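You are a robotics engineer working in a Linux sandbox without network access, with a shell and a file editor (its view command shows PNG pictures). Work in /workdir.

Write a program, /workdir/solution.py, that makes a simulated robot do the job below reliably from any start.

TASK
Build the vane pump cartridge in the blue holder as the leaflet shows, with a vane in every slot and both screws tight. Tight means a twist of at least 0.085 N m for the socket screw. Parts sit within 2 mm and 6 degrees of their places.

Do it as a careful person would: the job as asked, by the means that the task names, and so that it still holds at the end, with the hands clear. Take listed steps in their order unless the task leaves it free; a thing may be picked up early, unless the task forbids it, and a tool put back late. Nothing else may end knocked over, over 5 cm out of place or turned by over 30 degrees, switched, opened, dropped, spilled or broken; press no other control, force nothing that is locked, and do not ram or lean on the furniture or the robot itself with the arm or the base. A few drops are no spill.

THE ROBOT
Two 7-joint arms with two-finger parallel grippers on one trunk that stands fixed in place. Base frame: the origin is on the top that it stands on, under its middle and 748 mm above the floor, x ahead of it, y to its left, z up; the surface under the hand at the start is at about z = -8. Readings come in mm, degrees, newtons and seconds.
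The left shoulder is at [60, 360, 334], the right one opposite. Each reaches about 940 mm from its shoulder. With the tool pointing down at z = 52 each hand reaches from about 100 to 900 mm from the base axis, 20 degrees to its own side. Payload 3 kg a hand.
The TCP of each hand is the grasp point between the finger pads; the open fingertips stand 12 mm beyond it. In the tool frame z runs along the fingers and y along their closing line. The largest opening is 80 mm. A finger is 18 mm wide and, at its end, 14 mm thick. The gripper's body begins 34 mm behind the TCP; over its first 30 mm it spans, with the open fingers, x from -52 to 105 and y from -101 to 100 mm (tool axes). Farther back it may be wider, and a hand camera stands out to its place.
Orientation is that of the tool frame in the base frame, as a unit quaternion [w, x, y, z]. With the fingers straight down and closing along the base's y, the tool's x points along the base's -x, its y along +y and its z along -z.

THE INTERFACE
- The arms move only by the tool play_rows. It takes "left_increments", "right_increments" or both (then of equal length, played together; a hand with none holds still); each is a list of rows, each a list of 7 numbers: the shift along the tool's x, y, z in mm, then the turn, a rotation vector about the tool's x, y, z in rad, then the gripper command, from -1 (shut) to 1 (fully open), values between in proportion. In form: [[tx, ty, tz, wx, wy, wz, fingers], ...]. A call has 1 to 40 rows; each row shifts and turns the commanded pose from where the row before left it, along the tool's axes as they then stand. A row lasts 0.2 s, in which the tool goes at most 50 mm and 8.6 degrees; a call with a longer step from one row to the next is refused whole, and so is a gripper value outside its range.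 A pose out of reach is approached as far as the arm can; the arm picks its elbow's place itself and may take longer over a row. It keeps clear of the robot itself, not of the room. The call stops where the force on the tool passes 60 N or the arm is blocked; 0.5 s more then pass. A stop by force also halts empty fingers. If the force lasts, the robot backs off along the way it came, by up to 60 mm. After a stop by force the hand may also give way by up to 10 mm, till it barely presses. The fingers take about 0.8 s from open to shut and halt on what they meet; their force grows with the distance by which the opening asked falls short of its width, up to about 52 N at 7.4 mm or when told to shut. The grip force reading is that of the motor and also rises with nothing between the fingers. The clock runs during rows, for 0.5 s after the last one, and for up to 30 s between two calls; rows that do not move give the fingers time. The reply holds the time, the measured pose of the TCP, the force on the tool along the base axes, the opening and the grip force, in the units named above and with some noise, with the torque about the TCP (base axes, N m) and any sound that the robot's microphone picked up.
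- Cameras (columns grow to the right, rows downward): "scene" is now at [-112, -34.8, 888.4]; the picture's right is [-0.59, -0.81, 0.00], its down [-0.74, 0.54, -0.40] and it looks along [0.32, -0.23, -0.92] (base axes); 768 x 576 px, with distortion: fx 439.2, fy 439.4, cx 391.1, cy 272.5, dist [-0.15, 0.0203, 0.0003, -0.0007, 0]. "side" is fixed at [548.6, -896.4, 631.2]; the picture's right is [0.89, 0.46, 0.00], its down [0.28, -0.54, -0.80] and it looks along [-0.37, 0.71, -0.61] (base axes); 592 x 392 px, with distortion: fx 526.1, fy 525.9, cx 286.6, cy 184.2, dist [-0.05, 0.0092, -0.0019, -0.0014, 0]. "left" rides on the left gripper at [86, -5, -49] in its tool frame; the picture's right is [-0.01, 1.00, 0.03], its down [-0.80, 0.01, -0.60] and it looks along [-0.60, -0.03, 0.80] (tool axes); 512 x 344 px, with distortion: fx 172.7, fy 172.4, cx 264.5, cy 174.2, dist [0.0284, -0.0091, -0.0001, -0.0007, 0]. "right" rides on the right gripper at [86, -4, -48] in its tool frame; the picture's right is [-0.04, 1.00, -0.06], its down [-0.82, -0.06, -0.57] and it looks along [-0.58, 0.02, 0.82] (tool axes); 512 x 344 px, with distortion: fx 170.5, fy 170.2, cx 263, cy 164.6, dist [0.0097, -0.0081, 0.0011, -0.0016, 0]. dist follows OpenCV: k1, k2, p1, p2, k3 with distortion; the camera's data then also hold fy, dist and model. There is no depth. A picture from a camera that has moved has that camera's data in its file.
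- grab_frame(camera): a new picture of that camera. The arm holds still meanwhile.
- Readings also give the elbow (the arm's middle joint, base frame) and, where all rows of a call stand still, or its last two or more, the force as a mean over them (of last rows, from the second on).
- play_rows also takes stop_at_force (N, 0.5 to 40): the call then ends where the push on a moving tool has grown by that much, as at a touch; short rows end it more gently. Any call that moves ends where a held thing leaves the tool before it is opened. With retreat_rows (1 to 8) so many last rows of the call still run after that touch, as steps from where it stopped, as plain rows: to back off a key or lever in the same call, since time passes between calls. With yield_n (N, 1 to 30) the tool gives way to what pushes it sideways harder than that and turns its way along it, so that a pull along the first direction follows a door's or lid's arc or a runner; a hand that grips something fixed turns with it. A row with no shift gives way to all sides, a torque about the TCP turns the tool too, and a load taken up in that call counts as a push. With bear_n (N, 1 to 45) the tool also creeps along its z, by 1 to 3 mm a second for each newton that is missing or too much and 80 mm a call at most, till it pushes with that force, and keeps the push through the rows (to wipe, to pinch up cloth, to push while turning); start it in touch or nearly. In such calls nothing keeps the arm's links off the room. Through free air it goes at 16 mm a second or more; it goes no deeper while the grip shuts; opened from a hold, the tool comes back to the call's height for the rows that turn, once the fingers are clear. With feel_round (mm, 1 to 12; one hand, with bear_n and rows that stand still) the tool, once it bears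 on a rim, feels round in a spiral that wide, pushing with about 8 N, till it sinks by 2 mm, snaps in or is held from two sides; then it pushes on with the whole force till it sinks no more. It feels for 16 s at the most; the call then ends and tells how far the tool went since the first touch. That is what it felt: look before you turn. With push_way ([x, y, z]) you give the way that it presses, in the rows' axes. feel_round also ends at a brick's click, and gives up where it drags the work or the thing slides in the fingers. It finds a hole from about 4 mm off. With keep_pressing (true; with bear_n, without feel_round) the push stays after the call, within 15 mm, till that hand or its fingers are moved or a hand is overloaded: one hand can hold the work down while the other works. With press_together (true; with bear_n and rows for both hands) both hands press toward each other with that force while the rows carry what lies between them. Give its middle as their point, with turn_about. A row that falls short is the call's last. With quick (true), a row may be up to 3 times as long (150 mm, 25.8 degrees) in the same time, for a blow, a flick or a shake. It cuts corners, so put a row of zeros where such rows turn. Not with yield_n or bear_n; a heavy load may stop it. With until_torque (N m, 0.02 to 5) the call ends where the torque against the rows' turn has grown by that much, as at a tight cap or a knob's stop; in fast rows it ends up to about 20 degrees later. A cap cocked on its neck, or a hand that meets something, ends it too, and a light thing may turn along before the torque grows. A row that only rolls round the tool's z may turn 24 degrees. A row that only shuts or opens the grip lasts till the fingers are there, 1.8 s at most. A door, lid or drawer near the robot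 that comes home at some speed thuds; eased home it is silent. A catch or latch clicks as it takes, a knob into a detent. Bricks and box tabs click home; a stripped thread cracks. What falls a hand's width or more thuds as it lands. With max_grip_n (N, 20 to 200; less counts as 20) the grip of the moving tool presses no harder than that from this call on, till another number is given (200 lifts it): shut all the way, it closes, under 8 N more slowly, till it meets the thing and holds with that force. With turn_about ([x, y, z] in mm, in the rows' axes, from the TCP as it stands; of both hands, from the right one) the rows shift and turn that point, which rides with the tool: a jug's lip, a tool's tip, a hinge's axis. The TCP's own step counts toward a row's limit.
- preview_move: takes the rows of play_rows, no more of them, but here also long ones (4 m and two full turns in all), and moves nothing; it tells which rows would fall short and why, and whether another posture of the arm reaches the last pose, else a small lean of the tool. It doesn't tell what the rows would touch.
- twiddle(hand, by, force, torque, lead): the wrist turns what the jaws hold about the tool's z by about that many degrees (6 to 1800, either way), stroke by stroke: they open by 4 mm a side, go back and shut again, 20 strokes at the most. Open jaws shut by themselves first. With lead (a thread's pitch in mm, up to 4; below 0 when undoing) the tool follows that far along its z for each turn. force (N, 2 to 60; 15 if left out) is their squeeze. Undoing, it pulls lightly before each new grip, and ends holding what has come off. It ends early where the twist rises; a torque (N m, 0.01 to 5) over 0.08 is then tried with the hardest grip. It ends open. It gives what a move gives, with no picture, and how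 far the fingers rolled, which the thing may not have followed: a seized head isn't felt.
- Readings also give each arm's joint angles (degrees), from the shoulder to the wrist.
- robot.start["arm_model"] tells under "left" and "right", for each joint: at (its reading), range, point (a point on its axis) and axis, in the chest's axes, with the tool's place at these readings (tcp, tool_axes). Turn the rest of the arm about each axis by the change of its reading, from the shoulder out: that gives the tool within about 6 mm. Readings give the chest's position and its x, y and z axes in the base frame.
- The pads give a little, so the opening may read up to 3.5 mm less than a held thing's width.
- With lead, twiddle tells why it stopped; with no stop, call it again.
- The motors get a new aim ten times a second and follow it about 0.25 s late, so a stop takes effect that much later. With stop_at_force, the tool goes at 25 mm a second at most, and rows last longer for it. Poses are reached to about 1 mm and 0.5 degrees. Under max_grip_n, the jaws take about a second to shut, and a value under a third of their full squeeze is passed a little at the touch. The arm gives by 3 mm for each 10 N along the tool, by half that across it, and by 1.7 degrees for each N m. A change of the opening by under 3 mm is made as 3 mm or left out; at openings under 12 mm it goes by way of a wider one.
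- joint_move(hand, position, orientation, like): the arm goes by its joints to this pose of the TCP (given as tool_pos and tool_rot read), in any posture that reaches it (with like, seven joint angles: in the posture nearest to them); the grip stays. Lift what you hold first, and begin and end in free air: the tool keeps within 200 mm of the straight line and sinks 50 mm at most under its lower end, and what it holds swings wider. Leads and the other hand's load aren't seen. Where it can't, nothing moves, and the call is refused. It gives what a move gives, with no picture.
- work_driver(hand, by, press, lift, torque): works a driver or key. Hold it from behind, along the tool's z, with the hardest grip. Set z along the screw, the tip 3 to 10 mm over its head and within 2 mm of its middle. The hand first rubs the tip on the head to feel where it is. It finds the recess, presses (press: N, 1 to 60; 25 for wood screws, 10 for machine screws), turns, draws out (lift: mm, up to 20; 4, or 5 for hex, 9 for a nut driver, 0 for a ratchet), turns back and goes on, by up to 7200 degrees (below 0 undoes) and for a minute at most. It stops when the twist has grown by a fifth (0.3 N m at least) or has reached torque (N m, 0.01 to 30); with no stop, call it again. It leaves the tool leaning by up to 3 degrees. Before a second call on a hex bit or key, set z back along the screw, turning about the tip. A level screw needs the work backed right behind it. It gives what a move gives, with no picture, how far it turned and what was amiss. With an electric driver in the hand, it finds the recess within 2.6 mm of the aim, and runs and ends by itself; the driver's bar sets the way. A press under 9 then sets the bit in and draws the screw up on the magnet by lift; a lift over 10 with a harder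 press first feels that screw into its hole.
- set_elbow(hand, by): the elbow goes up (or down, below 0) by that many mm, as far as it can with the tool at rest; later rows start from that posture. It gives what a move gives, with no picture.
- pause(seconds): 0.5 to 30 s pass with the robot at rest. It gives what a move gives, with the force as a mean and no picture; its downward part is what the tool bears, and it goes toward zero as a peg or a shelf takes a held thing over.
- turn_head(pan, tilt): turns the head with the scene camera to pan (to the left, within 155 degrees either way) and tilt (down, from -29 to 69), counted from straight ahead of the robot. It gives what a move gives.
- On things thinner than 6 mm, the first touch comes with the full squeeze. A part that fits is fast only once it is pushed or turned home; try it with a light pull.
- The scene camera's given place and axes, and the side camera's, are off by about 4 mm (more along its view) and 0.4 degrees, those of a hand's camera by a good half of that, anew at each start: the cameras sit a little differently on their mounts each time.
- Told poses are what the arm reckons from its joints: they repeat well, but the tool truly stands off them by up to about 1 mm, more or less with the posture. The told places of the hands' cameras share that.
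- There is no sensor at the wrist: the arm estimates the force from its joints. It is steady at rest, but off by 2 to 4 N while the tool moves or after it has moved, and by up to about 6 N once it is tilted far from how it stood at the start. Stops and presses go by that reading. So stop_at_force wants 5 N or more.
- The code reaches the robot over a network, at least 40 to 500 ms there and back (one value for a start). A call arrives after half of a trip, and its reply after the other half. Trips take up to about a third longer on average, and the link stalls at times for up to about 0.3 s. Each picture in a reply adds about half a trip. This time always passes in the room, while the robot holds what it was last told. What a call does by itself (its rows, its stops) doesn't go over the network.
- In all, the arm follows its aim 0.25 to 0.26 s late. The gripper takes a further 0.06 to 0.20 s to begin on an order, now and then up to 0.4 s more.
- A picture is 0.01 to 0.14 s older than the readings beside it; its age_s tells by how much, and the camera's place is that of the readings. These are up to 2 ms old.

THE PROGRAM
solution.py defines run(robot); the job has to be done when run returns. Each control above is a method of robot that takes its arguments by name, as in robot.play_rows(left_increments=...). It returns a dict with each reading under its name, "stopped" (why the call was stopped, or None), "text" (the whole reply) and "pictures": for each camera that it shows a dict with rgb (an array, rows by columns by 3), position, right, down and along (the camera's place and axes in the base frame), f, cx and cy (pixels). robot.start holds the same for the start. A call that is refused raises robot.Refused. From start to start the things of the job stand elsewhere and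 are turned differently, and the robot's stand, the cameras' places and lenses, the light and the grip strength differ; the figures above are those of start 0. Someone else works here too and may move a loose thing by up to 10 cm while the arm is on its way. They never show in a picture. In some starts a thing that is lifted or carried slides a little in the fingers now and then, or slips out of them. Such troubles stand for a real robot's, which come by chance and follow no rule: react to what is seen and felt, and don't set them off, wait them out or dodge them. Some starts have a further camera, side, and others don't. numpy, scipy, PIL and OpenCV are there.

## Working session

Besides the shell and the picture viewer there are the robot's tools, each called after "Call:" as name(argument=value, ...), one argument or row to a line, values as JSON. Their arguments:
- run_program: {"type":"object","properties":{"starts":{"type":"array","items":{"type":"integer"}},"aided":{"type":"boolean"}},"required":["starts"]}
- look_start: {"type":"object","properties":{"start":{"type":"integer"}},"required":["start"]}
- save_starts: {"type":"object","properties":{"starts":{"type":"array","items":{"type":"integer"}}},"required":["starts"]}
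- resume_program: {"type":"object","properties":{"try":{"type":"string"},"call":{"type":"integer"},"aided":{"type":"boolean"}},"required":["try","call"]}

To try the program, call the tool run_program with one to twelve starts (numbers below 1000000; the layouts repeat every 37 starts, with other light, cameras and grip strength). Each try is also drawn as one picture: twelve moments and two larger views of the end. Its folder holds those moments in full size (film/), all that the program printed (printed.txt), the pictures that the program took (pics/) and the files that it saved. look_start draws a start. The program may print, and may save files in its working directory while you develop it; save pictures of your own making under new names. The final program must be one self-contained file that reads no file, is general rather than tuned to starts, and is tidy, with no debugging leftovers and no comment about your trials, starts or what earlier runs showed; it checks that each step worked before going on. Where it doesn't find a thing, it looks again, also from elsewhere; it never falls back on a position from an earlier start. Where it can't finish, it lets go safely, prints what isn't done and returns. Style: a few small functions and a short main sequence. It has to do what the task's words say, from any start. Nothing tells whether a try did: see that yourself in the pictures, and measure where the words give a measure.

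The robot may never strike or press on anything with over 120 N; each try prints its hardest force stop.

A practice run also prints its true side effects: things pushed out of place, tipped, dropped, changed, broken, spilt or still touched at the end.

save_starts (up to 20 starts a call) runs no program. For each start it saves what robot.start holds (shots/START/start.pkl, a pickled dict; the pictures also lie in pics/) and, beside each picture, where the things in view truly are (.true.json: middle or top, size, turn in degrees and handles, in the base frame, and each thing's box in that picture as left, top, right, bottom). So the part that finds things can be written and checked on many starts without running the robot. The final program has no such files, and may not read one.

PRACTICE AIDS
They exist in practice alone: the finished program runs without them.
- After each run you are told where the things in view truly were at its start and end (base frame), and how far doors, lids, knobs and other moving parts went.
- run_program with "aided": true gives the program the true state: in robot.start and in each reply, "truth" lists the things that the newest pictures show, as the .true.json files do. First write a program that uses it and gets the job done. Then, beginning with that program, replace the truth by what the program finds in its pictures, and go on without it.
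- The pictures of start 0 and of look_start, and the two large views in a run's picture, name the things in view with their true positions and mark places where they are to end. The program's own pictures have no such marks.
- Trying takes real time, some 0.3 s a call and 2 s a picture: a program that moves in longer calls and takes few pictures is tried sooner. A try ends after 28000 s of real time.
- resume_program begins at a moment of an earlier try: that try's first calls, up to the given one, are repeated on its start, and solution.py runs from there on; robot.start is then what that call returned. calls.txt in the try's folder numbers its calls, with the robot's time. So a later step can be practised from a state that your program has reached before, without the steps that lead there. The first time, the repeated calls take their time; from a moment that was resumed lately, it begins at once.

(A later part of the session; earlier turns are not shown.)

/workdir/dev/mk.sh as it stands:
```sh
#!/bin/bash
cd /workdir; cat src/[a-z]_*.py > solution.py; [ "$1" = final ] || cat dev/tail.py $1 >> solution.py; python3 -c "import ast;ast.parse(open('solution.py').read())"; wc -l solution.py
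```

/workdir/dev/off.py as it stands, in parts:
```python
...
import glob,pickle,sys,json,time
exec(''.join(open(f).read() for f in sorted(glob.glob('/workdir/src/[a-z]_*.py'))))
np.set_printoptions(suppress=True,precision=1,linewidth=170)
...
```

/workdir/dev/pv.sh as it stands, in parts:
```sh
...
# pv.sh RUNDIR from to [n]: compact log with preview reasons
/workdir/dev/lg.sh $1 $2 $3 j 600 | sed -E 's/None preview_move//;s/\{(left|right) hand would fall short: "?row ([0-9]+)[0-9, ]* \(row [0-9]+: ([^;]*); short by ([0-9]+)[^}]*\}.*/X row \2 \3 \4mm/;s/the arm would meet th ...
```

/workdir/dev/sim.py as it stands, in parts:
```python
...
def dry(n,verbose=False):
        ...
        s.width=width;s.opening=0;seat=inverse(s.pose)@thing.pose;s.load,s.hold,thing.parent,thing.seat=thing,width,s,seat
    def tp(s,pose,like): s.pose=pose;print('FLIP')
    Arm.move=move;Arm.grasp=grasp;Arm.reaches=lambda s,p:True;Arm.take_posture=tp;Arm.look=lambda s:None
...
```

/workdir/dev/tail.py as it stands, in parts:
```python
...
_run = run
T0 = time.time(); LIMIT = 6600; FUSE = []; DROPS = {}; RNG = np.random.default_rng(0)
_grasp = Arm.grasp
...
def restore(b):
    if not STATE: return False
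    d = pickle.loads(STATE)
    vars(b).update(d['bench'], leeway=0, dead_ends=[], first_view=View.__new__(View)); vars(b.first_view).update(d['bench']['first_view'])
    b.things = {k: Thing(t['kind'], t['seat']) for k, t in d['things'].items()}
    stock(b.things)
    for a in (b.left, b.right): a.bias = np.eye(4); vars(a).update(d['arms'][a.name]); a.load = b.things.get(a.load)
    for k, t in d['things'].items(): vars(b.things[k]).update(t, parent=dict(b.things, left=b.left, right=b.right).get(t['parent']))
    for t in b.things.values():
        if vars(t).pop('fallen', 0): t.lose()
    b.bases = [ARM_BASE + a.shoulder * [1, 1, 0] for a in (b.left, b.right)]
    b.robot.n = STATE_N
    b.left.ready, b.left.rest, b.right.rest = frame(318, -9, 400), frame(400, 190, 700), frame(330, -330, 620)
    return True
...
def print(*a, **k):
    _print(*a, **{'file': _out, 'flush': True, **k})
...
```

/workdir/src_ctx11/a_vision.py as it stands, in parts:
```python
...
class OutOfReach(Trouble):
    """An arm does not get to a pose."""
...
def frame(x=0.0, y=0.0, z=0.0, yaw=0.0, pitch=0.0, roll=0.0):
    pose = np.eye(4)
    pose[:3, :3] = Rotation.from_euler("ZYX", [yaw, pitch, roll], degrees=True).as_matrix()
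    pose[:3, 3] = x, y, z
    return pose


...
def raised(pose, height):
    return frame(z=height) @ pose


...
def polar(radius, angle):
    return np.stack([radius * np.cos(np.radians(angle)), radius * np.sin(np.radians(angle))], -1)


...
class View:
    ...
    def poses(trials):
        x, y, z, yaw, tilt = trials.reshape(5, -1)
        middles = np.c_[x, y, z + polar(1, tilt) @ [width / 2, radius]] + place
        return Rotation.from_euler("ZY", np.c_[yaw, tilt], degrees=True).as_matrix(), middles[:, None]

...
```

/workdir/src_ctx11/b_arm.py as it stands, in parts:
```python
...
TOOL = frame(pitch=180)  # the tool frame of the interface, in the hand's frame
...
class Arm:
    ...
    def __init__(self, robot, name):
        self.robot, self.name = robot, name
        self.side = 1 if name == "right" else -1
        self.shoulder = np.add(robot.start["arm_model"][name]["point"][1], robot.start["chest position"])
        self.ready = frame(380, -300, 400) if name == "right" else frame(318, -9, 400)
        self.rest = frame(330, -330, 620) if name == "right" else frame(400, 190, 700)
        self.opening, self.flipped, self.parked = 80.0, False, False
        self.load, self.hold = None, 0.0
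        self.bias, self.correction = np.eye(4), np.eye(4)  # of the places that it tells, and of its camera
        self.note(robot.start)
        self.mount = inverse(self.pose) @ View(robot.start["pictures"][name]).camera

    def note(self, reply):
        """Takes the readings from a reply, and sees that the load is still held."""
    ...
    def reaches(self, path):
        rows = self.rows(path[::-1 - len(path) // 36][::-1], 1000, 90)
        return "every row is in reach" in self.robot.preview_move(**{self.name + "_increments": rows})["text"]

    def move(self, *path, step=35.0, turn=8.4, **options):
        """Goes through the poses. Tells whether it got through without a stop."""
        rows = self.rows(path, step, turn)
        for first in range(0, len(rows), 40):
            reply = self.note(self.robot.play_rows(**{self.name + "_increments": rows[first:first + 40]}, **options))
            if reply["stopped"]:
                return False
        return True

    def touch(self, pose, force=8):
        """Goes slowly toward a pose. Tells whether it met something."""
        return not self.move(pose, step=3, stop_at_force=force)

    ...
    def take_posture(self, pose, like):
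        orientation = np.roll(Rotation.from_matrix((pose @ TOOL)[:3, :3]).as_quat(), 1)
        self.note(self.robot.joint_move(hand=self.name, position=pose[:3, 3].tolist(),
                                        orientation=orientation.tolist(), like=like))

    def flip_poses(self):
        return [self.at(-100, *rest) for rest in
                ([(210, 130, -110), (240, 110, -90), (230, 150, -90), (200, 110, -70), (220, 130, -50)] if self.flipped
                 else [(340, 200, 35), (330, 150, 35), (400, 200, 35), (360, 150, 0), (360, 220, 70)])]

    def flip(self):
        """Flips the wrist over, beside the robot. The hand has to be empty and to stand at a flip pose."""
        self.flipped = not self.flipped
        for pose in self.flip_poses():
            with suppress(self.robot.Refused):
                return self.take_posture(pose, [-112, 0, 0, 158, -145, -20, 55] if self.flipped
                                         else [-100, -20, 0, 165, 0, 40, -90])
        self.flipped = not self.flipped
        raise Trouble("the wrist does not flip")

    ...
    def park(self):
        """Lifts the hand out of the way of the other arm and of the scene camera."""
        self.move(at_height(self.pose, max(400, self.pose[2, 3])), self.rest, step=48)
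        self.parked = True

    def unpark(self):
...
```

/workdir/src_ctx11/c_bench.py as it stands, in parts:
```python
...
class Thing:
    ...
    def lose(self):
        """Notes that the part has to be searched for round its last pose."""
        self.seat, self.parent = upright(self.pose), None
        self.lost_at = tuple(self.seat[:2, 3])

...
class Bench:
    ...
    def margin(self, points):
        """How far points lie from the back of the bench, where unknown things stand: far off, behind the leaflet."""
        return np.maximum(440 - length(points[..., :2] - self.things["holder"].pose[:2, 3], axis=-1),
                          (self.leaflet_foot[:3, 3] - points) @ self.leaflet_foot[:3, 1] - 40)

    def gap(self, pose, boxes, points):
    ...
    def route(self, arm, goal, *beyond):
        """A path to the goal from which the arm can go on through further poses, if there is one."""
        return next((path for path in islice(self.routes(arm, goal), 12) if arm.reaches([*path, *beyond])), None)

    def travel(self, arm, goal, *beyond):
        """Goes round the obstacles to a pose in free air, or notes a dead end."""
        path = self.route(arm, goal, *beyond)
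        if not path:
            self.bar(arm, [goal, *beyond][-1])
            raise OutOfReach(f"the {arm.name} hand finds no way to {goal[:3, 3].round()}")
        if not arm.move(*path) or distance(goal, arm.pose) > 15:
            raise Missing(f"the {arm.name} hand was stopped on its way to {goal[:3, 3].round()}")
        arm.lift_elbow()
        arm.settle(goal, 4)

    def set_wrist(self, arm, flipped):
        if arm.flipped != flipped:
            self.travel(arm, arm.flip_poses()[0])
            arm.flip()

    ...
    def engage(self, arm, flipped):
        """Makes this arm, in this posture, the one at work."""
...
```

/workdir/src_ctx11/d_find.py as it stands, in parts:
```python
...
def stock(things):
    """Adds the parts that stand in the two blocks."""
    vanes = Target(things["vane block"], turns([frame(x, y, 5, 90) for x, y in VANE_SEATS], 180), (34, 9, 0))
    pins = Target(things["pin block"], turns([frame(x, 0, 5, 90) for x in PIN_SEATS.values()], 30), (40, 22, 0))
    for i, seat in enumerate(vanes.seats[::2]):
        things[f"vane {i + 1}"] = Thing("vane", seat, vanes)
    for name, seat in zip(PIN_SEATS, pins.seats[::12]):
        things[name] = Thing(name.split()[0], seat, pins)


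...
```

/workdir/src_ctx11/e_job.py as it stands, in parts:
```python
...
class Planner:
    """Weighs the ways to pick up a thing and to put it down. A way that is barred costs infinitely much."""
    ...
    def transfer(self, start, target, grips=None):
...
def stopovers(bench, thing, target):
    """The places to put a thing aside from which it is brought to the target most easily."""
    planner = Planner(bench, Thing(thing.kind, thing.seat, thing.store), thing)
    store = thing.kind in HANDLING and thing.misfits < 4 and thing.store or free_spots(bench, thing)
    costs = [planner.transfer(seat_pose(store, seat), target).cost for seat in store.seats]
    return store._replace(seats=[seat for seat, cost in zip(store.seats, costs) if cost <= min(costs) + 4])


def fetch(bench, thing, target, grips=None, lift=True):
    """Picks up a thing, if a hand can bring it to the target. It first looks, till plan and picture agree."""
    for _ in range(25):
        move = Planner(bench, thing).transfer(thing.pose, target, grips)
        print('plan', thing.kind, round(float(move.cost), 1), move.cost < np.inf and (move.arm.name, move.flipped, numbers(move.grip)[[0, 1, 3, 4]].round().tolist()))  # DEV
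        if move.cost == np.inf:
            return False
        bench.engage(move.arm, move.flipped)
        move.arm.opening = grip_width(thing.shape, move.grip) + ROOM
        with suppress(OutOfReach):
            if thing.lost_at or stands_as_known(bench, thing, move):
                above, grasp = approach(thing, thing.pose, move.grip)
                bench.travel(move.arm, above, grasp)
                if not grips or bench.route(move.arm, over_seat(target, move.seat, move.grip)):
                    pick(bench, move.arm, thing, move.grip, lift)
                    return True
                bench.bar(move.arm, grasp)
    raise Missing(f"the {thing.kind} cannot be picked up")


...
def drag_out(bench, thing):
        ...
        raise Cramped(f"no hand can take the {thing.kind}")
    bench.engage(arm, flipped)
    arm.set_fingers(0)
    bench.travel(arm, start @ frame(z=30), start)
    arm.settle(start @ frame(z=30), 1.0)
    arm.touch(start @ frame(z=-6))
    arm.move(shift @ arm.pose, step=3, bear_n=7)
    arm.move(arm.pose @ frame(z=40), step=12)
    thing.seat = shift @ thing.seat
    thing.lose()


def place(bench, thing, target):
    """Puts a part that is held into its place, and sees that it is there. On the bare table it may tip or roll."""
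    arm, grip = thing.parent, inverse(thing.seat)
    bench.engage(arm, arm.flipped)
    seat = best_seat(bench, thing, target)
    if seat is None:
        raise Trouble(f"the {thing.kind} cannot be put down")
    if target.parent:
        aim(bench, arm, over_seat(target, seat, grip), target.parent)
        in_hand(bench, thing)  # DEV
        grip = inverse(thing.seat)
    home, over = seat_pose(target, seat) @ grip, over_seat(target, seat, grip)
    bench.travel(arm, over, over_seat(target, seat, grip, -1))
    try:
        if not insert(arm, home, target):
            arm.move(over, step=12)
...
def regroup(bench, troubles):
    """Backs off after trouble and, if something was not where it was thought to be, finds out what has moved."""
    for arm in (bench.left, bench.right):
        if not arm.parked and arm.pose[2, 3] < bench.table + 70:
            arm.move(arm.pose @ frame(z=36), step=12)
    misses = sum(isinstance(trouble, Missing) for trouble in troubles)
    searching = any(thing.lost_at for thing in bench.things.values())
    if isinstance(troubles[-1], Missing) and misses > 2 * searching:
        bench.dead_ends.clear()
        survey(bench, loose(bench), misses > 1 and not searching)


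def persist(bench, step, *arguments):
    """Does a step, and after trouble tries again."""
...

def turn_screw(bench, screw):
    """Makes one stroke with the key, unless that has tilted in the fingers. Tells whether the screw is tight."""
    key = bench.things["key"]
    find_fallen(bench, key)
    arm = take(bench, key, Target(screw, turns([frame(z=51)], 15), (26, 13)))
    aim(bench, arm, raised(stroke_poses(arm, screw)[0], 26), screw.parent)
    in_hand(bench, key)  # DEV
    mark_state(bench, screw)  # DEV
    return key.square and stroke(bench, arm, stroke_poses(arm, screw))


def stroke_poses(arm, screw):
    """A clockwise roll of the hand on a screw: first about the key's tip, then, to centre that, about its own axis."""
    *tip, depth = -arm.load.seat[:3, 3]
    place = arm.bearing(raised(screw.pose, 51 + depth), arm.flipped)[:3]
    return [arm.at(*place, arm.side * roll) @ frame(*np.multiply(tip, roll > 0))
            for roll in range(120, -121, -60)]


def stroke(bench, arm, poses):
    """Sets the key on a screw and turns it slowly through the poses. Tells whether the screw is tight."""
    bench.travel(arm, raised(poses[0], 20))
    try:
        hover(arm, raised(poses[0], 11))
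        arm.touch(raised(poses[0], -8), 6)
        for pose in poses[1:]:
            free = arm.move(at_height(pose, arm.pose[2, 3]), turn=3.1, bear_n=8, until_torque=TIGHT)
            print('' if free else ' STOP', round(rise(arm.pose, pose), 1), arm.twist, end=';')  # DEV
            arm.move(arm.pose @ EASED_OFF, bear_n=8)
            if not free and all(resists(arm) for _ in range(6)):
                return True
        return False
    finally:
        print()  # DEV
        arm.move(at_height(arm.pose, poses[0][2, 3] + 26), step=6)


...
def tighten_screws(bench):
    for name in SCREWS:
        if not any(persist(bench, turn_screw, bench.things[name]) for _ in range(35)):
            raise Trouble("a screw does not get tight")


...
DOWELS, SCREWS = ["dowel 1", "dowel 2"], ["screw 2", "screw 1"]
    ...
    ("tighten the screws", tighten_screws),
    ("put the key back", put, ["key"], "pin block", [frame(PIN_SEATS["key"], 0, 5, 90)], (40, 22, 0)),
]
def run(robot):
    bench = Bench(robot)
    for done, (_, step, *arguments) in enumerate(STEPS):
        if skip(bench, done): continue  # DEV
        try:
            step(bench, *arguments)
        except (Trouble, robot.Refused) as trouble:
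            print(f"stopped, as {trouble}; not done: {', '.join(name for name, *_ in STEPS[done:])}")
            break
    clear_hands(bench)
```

```bash
cd /workdir; grep -n -E "plan|trouble|roomy|held" runs/058_start202/out.txt | cut -c1-110 | sed -n 7,24p; awk '$1>=130 && $1<=203' runs/058_start202/log.txt | sed -E "s/_increments//;s/([0-9])\.[0-9]+/\1/g;s/play_rows //;s/\} (left|right) hand would.*//;s/None preview_move/P/;s/'//g;s/hand would fall short//;s/every row is in reach.*/ok/;s/the arm would meet//;s/; (no clear|another) posture.*/ \1/" | cut -c1-190 | awk '{k=$0; sub(/^[0-9]+ P \{[a-z]+: [0-9]+\}/,"",k); k=substr(k,1,14); if ($2=="P" && k==last) next; last=k; print}' | tail -32
```

```text
41:plan rotor 8.3 ('right', False, [0.0, 0.0, 60.0, 0.0])
43:plan rotor 8.6 ('right', False, [0.0, 0.0, 150.0, 0.0])
44:plan rotor 8.7 ('right', False, [0.0, 0.0, -120.0, 0.0])
46:plan rotor 10.6 ('right', False, [0.0, 0.0, -60.0, 0.0])
47:plan rotor 10.6 ('right', False, [0.0, 0.0, -60.0, 0.0])
48:plan rotor inf False
49:plan rotor 5.1 ('right', False, [1.0, 1.0, -130.0, -10.0])
50:plan rotor 5.2 ('right', False, [0.0, 1.0, 60.0, 10.0])
52: held 35.7 [ 0.3  0.  -0.4  0.3]
53:trouble: the rotor slipped out of the fingers
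54:trouble: the right hand finds no way to [ 380. -300.  400.]
55:trouble: the right hand finds no way to [ 380. -300.  400.]
56:trouble: the right hand finds no way to [ 380. -300.  400.]
57:trouble: the right hand finds no way to [ 380. -300.  400.]
58:trouble: the right hand finds no way to [ 380. -300.  400.]
59:trouble: the right hand finds no way to [ 380. -300.  400.]
60:trouble: the right hand finds no way to [ 380. -300.  400.]
62:trouble: the right hand finds no way to [ 380. -300.  400.]
139 211 {right: 36} [34, 183, 53] [-0, 0, 1] 49 [58, 33, 31, 125, -35, 30, 69] {} 
140 212 set_elbow {hand: right, by: 200} [34, 183, 53] [-0, -0, 1] 49 [58, 33, 31, 125, -35, 30, 69] {right hand out of reach, approached as far as the arm can: row 1} 
141 None grab_frame {camera: right}     {taken: } 
142 P {right: 5}     {right : "row 2 (row 2:  the robots body; short by 11 mm and 1 degrees another
154 P {right: 35}     {ok
155 230 {right: 35} [6, 151, 51] [1, -0, 1] 49 [25, 62, 68, 126, -78, 56, -82] {} 
156 231 set_elbow {hand: right, by: 200} [6, 151, 51] [1, -1, 1] 49 [25, 62, 67, 126, -78, 56, -82] {right hand out of reach, approached as far as the arm can: row 1} 
157 None grab_frame {camera: right}     {taken: } 
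158 P {right: 5}     {right : "row 5 (row 5:  the robots body; short by 36 mm and 0 degrees no clear
164 P {right: 20}     {ok
165 244 {right: 39} [380, -300, 399] [-0, 1, 0] 49 [-107, 63, 137, 143, -37, 92, 49] {} 
166 246 set_elbow {hand: right, by: 200} [380, -300, 399] [0, 0, 0] 49 [-147, 45, 163, 146, -12, 77, 22] {right hand out of reach, approached as far as the arm can: row 1} 
167 252 joint_move {hand: right, position: [380, -300, 400], orientation: [6e-17, 0, 1, 0], like: [10, -45, 0, 146, 0, 77, 10]} [379, -300, 399] [0, -2, -0] 49 [9, -42, 0, 147, 0, 75, 10] {}
168 254 {right: 6} [329, -330, 620] [0, 0, 1] 49 [8, -42, -1, 113, -0, 109, 7] {} 
169 256 {right: 5} [379, -301, 399] [0, -2, -0] 49 [9, -42, 0, 147, 0, 76, 10] {} 
170 P {right: 22}     {right : "row 18, 19, 20, 21, 22 (row 18:  the robots body; short by 18 mm and 8 degrees no clear
188 P {right: 28}     {ok
189 287 {right: 28} [11, 155, 53] [1, -0, 2] 49 [36, 45, 53, 125, -45, 42, 77] {} 
190 289 set_elbow {hand: right, by: 200} [12, 155, 53] [0, -0, 1] 49 [69, 28, 22, 128, -6, 31, 51] {right hand out of reach, approached as far as the arm can: row 1} 
191 None grab_frame {camera: right}     {taken: } 
192 P {right: 5}     {ok
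193 291 {right: 4} [11, 155, 51] [1, 0, 1] 49 [70, 29, 22, 128, -7, 31, 52] {} 
194 P {right: 20}     {right : "row 2, 3, 4 (row 2:  the robots body; short by 8 mm and 8 degrees another
195 P {right: 16}     {ok
196 295 {right: 3} [10, 153, 38] [2, 0, 0] 49 [70, 30, 21, 127, -7, 30, 52] {} 
197 297 {right: 8, stop_at_force: 10} [7, 151, 16] [-0, 0, 2] 49 [71, 33, 20, 127, -8, 28, 52] {} 
198 299 {right: 3} [7, 151, 16] [-0, -0, 1] 35 [71, 33, 20, 127, -9, 28, 52] {} 
199 300 {right: 4} [11, 155, 56] [1, 0, 1] 13 [69, 28, 23, 128, -6, 32, 51] {stopped: stopped in row 4 (right hand): the held thing left the tool; the commanded pose is now the measured one}
200 301 {right: 4} [11, 155, 57] [1, 0, 1] 0 [69, 28, 23, 128, -6, 32, 51] {right hand out of reach, approached as far as the arm can: row 1 (row 1:  the other arm; short by 8 mm and 0 degre
201 P {right: 31}     {right : "row 1, 2, 3, 4, 5, 6 (row 1:  the robots body; short by 21 mm and 4 degrees another
202 306 {right: 4} [11, 155, 57] [1, 0, 1] 0 [69, 28, 23, 128, -6, 32, 51] {right hand out of reach, approached as far as the arm can: row 1 (row 1:  the other arm; short by 9 mm and 0 degre
203 P {right: 28}     {right : "row 1, 2, 3, 4 (row 1:  the robots body; short by 24 mm and 5 degrees another
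```

```bash
cd /workdir; n=$(grep -n "plan key inf" runs/058_start185/out.txt | head -1 | cut -d: -f1); grep -n -B7 -m2 "key does not go" runs/058_start185/out.txt | cut -c1-130; tail -8 runs/058_start185/out.txt | cut -c1-130; for d in runs/057_* runs/058_*; do echo -n "${d##*start}: "; tail -12 $d/out.txt | grep -c -E "feel|play_rows"; done | tr '\n' ' '
```

```text
289-#897 tip [-5.2  0.5] 0.81
290- locate pin block 0.56 0.86 moved [-0.1 -0.8 -0.  -0. ]
291-  #905 play_rows  6 (left hand): it sank and bears again, or is held from two None
292- down 22 [-0.   0.7 23.4  0.3]
293-  #907 play_rows  6 (left hand): it sank and bears again, or is held from two None
294- down 22 [ 1.6  0.1 12.6  1.1]
295- down 22 [1.1 0.7 9.1 1.1]
296:trouble: the key does not go into its place
--
302- locate pin block 0.58 0.86 moved [-2.3 -3.8  0.1  0.8]
303-  #925 play_rows  None
304- down 22 [ 4.9 -1.4 35.8 -1.1]
305-  #927 play_rows  None
306- down 22 [ 1.6  1.6 36.  -0.2]
307-  #929 play_rows  6 (left hand): it sank and bears again, or is held from two None
308- down 22 [ 0.   2.7 30.5  0.1]
309:trouble: the key does not go into its place
 held 4.2 [ 0.3 -0.   0.3  0.3]
 meet [ 370. -140.  169.  -90.  -42.    0.] [ 370. -167.  188.   -0.   -0.   44.]
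 taken 15.7 [ -0.    0.2 -77.3   0.   -0.1  -0.2]
#2052 tip [1.2 1.8] 0.9
 locate pin block 0.79 0.86 moved [-0.1 -0.4  1.4  0.2]
 down 22 [ 0.7 -0.1  0.2 -0. ]
 top 0.9716272780566442
calls 2065 cpu 376
114: 0 116: 0 120: 1 167: 0 168: 0 172: 0 175: 1 177: 0 179: 1 180: 0 183: 0 184: 0 168: 0 180: 0 183: 0 185: 0 189: 0 197: 1 202: 0 207: 0 211: 0 213: 1 215: 0 218: 0 
```

```bash
cd /workdir; cat dev/sk.sh | cut -c1-300; dev/sk.sh 058_start180 | cut -c1-110 | head -44
```

```text
#!/bin/bash
# strokes of a run
sed -n '/^plan key/,$p' /workdir/runs/$1/out.txt | grep -v "mark" | sed -E 's/ +/ /g' | tr '\n' ' ' | sed -E 's/#/\n#/g; s/ 0\./ ./g; s/-0\./-./g; s/TRUE [0-9]+/T/g; s/INHAND/H/g; s/ +/ /g'
plan key 3.5 ('right', False, [0.0, .0, .0, .0]) 
#491 locate pin block .67 .74 moved [-.3 .4 .4 .1] held 15.6 [ .6 -.5 .9 . ] 
#502 tip [-.8 -.9] .84 T [-1.6 .1] 7.2 0 5.8 .35; 5.7 .29; 5.6 .28; 4.5 .3; 
#520 tip [-.7 -.5] .9 T [-1.6 . ] 7.2 0 5.5 .12; STOP 5.5 .49; s .4 n .41 n .37 n .4 n .35 n .31 n .28 n .31 4
#546 tip [-.5 .4] .89 T [-1.7 . ] 6.2 0 5.0 .26; 5.2 .15; 1.0 .24; .9 .17; 
#566 tip [-1. -.3] .89 T [-1.6 -.5] 6.2 0 3.1 .31; 3.2 .28; 3.1 .38; 2.9 .37; 
#585 tip [-.5 .2] .89 T [-2.1 -.7] 5.2 0 3.4 .21; 3.7 .26; 2.6 .45; 2.1 .16; 
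#607 tip [-1.2 -.1] .87 T [-1.8 -.6] 5.2 0 3.1 .28; 3.3 .31; 2.2 .24; -.6 .51; 
#631 tip [-.8 .1] .88 T [-1.2 -.4] 5.2 0 3.1 .3; 3.0 .41; -.9 .32; -1.1 .28; 
#649 tip [-.5 -.5] .89 T [-1.1 -.7] 5.2 0 1.3 .36; 1.0 .33; .9 .45; .7 .29; 
#670 tip [0.3 .3] .86 T [-1.9 .5] 4.2 0 1.8 .28; .4 .29; .2 .37; .2 .44; 
#693 tip [1. .5] .9 T [-1.9 .2] 4.2 0 1.2 .31; 1.1 .28; -.1 .24; -3.0 .22; 
#711 tip [0.6 .4] .9 T [-1.4 -.4] 3.2 0 .8 .37; -3.2 .28; -3.3 .2; -3.5 .35; 
#734 tip [ .6 -.2] .89 T [-1.6 . ] 3.2 0 STOP .1 .39; s .34 n .33 n .39 n .32 n .41 n .39 n .39 n .38 -.1 .39;
#766 tip [ .5 -.6] .89 T [-1.3 -.8] 2.2 0 STOP -.6 .52; s .48 n .46 n .48 n .45 n .46 n .47 n .5 n .43 -.6 .27
#796 tip [ .2 -.5] .89 T [-1.3 . ] 2.2 0 -.9 .33; -1.0 .16; -2.0 .32; -2.4 .34; 
#819 tip [ 1.1 -.1] .89 T [-1.2 -. ] 2.2 0 -1.3 .35; STOP -2.3 .53; s .52 n .5 n .44 n .39 n .44 n .38 n .28 n
#858 tip [ 1.2 -.2] .89 T [-1. -.1] 2.2 0 -1.7 .24; STOP -1.8 .36; s .35 n .3 n .3 n .34 n .38 n .35 n .41 n .
#885 tip [1.1 .1] .9 T [-1.7 -.1] 1.2 0 -2.4 .18; -3.3 .36; -6.2 .32; -6.3 .32; 
#905 tip [1. .] .89 T [-1.5 -.4] 1.2 0 -2.4 .28; -2.6 .25; -6.3 .21; STOP -6.4 .39; s .4 n .41 n .44 n .44 n .
#934 tip [0.9 .2] .89 T [-1.2 .1] 1.2 0 -2.8 .37; -3.7 .36; STOP -6.4 .33; s .33 n .31 n .51 n .6 n .58 n .64 
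#979 tip [0.5 .3] .89 T [-2.2 -.1] 1.2 0 STOP -2.6 .37; s .28 n .21 n .23 n .25 n .21 n .2 n .14 n .19 -2.7 .2
#1040 tip [0.7 .3] .87 T [-1.6 -.1] 7.2 0 STOP 3.2 .43; s .44 n .36 n .46 n .41 n .39 n .41 n .36 n .35 3.1 .2
#1092 tip [1. .3] .81 locate pin block .69 .9 moved [ 1.3 -1.4 -.8 -.5] down 22 [-.5 -.4 18.6 -.2] down 22 [-.
#1110 tip [0.8 .7] .82 locate pin block .71 .9 moved [-.6 .5 -.5 -. ] down 22 [-. .1 18.3 .2] down 22 [ . . -2
#1134 locate pin block .55 .69 moved [ 2. -1.1 .8 . ] held 15.6 [ .2 -.2 .6 .2] 
#1143 tip [ 1.2 -.1] .84 T [-2.2 .4] 6.2 0 4.3 .14; 4.0 .13; 3.8 .14; 3.4 -.03; 
#1162 tip [3. 1.1] .84 T [-2.4 .3] 6.2 0 .6 .14; .1 .02; .0 .13; -.6 .12; 
#1181 tip [4.8 1. ] .84 T [-2.3 .1] 5.2 0 
#1185 tip [4.9 1.1] .87 locate pin block .76 .8 moved [-.2 .1 .9 -. ] 
#1190 play_rows 6 (left hand): it sank and bears again, or is held from two None down 22 [-1.8 -1.9 -1.3 . ] t
#1200 locate pin block .62 .62 moved [-4. -.7 1.1 .4] held 15.6 [ .2 -.3 .1 -.2] 
#1209 tip [ 1. -.6] .84 T [-2. .2] 5.2 0 3.0 .11; 2.8 .11; 2.5 .01; 2.2 .12; 
#1229 tip [3.9 1.1] .82 T [-2.4 .3] 5.2 0 2.0 .0; STOP 2.0 .22; s -.02 n .15 n .19 n .03 n .07 n .09 n .15 n .
```

```bash
cd /workdir/dev; cat ed.py; cat > e1.py <<'E'
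import re
def sub(f, a, b):
    p='/workdir/src/'+f; s=open(p).read(); assert s.count(a)==1,(f,a,s.count(a)); open(p,'w').write(s.replace(a,b))
# arm
sub('b_arm.py','''        self.load, self.hold = None, 0.0
''','''        self.load, self.hold, self.trail = None, 0.0, []
''')
sub('b_arm.py','''        orientation = np.roll(Rotation.from_matrix((pose @ TOOL)[:3, :3]).as_quat(), 1)
        self.note(self.robot.joint_move(hand=self.name, position=pose[:3, 3].tolist(),
                                        orientation=orientation.tolist(), like=like))
''','''        """Goes to a pose by the joints. Tells whether it got there."""
        orientation, self.trail = np.roll(Rotation.from_matrix((pose @ TOOL)[:3, :3]).as_quat(), 1), []
        with suppress(self.robot.Refused):
            return not self.note(self.robot.joint_move(hand=self.name, position=pose[:3, 3].tolist(),
                                                       orientation=orientation.tolist(), like=like))["stopped"]
        return False
''')
sub('b_arm.py','''        """Flips the wrist over, beside the robot. The hand has to be empty and to stand at a flip pose."""
        self.flipped = not self.flipped
        for pose in self.flip_poses():
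            with suppress(self.robot.Refused):
                return self.take_posture(pose, [-112, 0, 0, 158, -145, -20, 55] if self.flipped
                                         else [-100, -20, 0, 165, 0, 40, -90])
        self.flipped = not self.flipped
''','''        """Flips the wrist over, or back if it is blocked. The hand has to be empty and to stand at a flip pose."""
        wanted = not self.flipped
        for self.flipped in (wanted, not wanted) * 2:
            like = [-112, 0, 0, 158, -145, -20, 55] if self.flipped else [-100, -20, 0, 165, 0, 40, -90]
            if any(self.take_posture(pose, like) for pose in self.flip_poses()) and self.flipped == wanted:
                return
''')
sub('b_arm.py','''        with suppress(self.robot.Refused):
            self.take_posture(self.ready, [10, -45, 0, 146, 0, 77, 10] if self.side > 0
                              else [55, -19, 0, 129, 0, 70, 55])
''','''        self.take_posture(self.ready, [10, -45, 0, 146, 0, 77, 10] if self.side > 0 else [55, -19, 0, 129, 0, 70, 55])
''')
sub('b_arm.py','''        self.parked = True
''','''        self.parked, self.trail = True, []
''')
# bench
sub('c_bench.py','''behind the leaflet."""
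        return np.maximum(440''','''behind the leaflet."""
        if "holder" not in self.things:
            return np.inf
        return np.maximum(440''')
sub('c_bench.py','''        if not arm.move(*path) or distance''','''        arm.trail.append([arm.pose, *path])
        if not arm.move(*path) or distance''')
sub('c_bench.py','''    def set_wrist(self''','''    def back_out(self, arm):
        """Takes a hand that finds no way home back along the paths by which it came."""
        while arm.trail and not self.route(arm, arm.flip_poses()[0] if arm.flipped else arm.ready):
            print('back out')  # DEV
            arm.move(*arm.trail.pop()[::-1], stop_at_force=15)

    def set_wrist(self''')
# job
sub('e_job.py','''if cost <= min(costs) + 4])''','''
                                 if cost <= min(costs) + 4 * (1 + thing.misfits)])'''.replace('\n','@@',1).replace('@@','\n'))
sub('e_job.py','''zip(store.seats, costs) 
''','''zip(store.seats, costs)
''')
sub('e_job.py','''    for _ in range(25):
        move = Planner(bench, thing).transfer(thing.pose, target, grips)
''','''    least = np.inf
    for _ in range(25):
        move = Planner(bench, thing).transfer(thing.pose, target, grips)
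''')
sub('e_job.py','''            return False
        bench.engage(move.arm, move.flipped)
''','''            return False
        least = min(least, move.cost)
        if move.cost > least + 8:
            raise OutOfReach(f"the {thing.kind} is harder to reach than it seemed")
        bench.engage(move.arm, move.flipped)
''')
sub('e_job.py','''    thing.seat = shift @ thing.seat
    thing.lose()
''','''    thing.seat = shift @ thing.seat
    if thing.lost_at:
        thing.lose()
''')
sub('e_job.py','''    if seat is None:
        raise''','''    if seat is None:
        thing.misfits += 1
        raise''')
sub('e_job.py','''            arm.move(arm.pose @ frame(z=36), step=12)
''','''            arm.move(arm.pose @ frame(z=36), step=12)
        bench.back_out(arm)
''')
sub('e_job.py','''def turn_screw(bench, screw):''','''def turn_screw(bench, screw, offset):''')
sub('e_job.py','''stroke(bench, arm, stroke_poses(arm, screw))''','''stroke(bench, arm, offset @ stroke_poses(arm, screw))''')
sub('e_job.py','''            for roll in range(120, -121, -60)]''','''            for roll in np.linspace(1, -1, 5) * (120 if place[1] > 310 else 90)]''')
sub('e_job.py','''    bench.travel(arm, raised(poses[0], 20))
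''','''    bench.travel(arm, raised(poses[0], 20), *poses)
''')
sub('e_job.py','''    for name in SCREWS:
        if not any(persist(bench, turn_screw, bench.things[name]) for _ in range(35)):''','''    """Where a screw takes many strokes, the key keeps missing its socket, so the aim is then varied."""
    offsets = [frame(*polar(0.9 * (count >= 22), 137 * count)) for count in range(60)]
    for name in SCREWS:
        if not any(persist(bench, turn_screw, bench.things[name], offset) for offset in offsets):''')
sub('e_job.py','''        except (Trouble, robot.Refused) as trouble:
            print(f"stopped''','''        except Exception as trouble:
            print("EXC", " < ".join(f.name + ":%d" % f.lineno for f in traceback.extract_tb(sys.exc_info()[2])[::-1]))  # DEV
            print(f"stopped''')
sub('d_find.py','''30), (40, 22, 0))''','''30), (40, 22, 5))''')
sub('e_job.py','''0, 5, 90)], (40, 22, 0))''','''0, 5, 90)], (40, 22, 5))''')
E
python3 e1.py; sed -n 1,75p ../src/a_vision.py
```

```text
def edit(p,*pairs):
    p='/workdir/'+p;s=open(p).read()
    for a,b in pairs:
        if isinstance(a,tuple):
            i=s.index(a[0]);j=s.index(a[1],i) if a[1] else len(s);s=s[:i]+b+s[j:]
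        else:
            assert a in s,a
            s=s.replace(a,b)
    open(p,'w').write(s)
"""Builds the vane pump cartridge in the blue holder.

Units are mm, degrees and newtons. A pose is a 4x4 matrix in the base frame. A thing's frame lies in the middle of
its foot. A hand's frame lies in its TCP, with z up the wrist and x away from its camera.
"""
from collections import namedtuple
from contextlib import suppress
from itertools import islice, product

import cv2
import numpy as np
from scipy import fft, ndimage, optimize, spatial
from scipy.spatial.transform import Rotation


class Trouble(Exception):
    """A step did not work."""


class OutOfReach(Trouble):
    """An arm does not get to a pose."""


class Missing(Trouble):
    """A thing is not where it was last seen."""


class Cramped(Missing):
    """There seems to be no room for a hand at a thing."""


class Slipped(Trouble):
    """A part has fallen out of the fingers."""


# ---------------------------------------------------------------- poses

def frame(x=0.0, y=0.0, z=0.0, yaw=0.0, pitch=0.0, roll=0.0):
    pose = np.eye(4)
    pose[:3, :3] = Rotation.from_euler("ZYX", [yaw, pitch, roll], degrees=True).as_matrix()
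    pose[:3, 3] = x, y, z
    return pose


def numbers(pose):
    """The six arguments of frame() that give this pose."""
    return np.r_[pose[:3, 3], Rotation.from_matrix(pose[:3, :3]).as_euler("ZYX", degrees=True)]


def carry(pose, points):
    return np.asarray(points, float) @ pose[:3, :3].T + pose[:3, 3]


def raised(pose, height):
    return frame(z=height) @ pose


def at_height(pose, z):
    return raised(pose, z - pose[2, 3])


def rise(pose, other):
    return pose[2, 3] - other[2, 3]


def upright(pose):
    return frame(*numbers(pose)[:4])


def distance(pose, other):
    return length((pose - other)[:3, 3])


def wrap(angle, period=360.0):
    return (angle + period / 2) % period - period / 2
```

```bash
cd /workdir; sed -i 's/LIMIT = 6600/LIMIT = 7800/' dev/tail.py; sed -i "s/a.bias = np.eye(4); vars(a)/a.bias = np.eye(4); a.trail = []; vars(a)/" dev/tail.py; sed -i "s/def tp(s,pose,like): s.pose=pose;print('FLIP')/def tp(s,pose,like): s.pose=pose;s.trail=[];print('FLIP');return True/" dev/sim.py; cd dev; (OMP_NUM_THREADS=1 timeout 300 python3 sim.py 28 20 9 | cut -c1-170) & (OMP_NUM_THREADS=1 timeout 300 python3 sim.py 22 3| cut -c1-170); wait; cd ..; dev/mk.sh
```

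```text
28 10s LLLLLLLLLLLLLLLLRLR max (17.2, 'screw') roomy [ 73. -33.   0.  -0.] 11.0
20 3s RRRLLLLLLLLLLLRLL max (10.3, 'vane')
9 5s LLL!roLLLRRRRRRRRLLLR max (10.4, 'vane')
FAIL gap 9.52535523342786
22 19s LLL!roLLLLLLLLLLLLLLF~!scR~L!keRLR max (26.8, 'screw') roomy [120.   2.   0.   0.] 16.0
3 2s LLLRLLLLLLLLLRRLR max (10.1, 'pressure')
1981 solution.py
```

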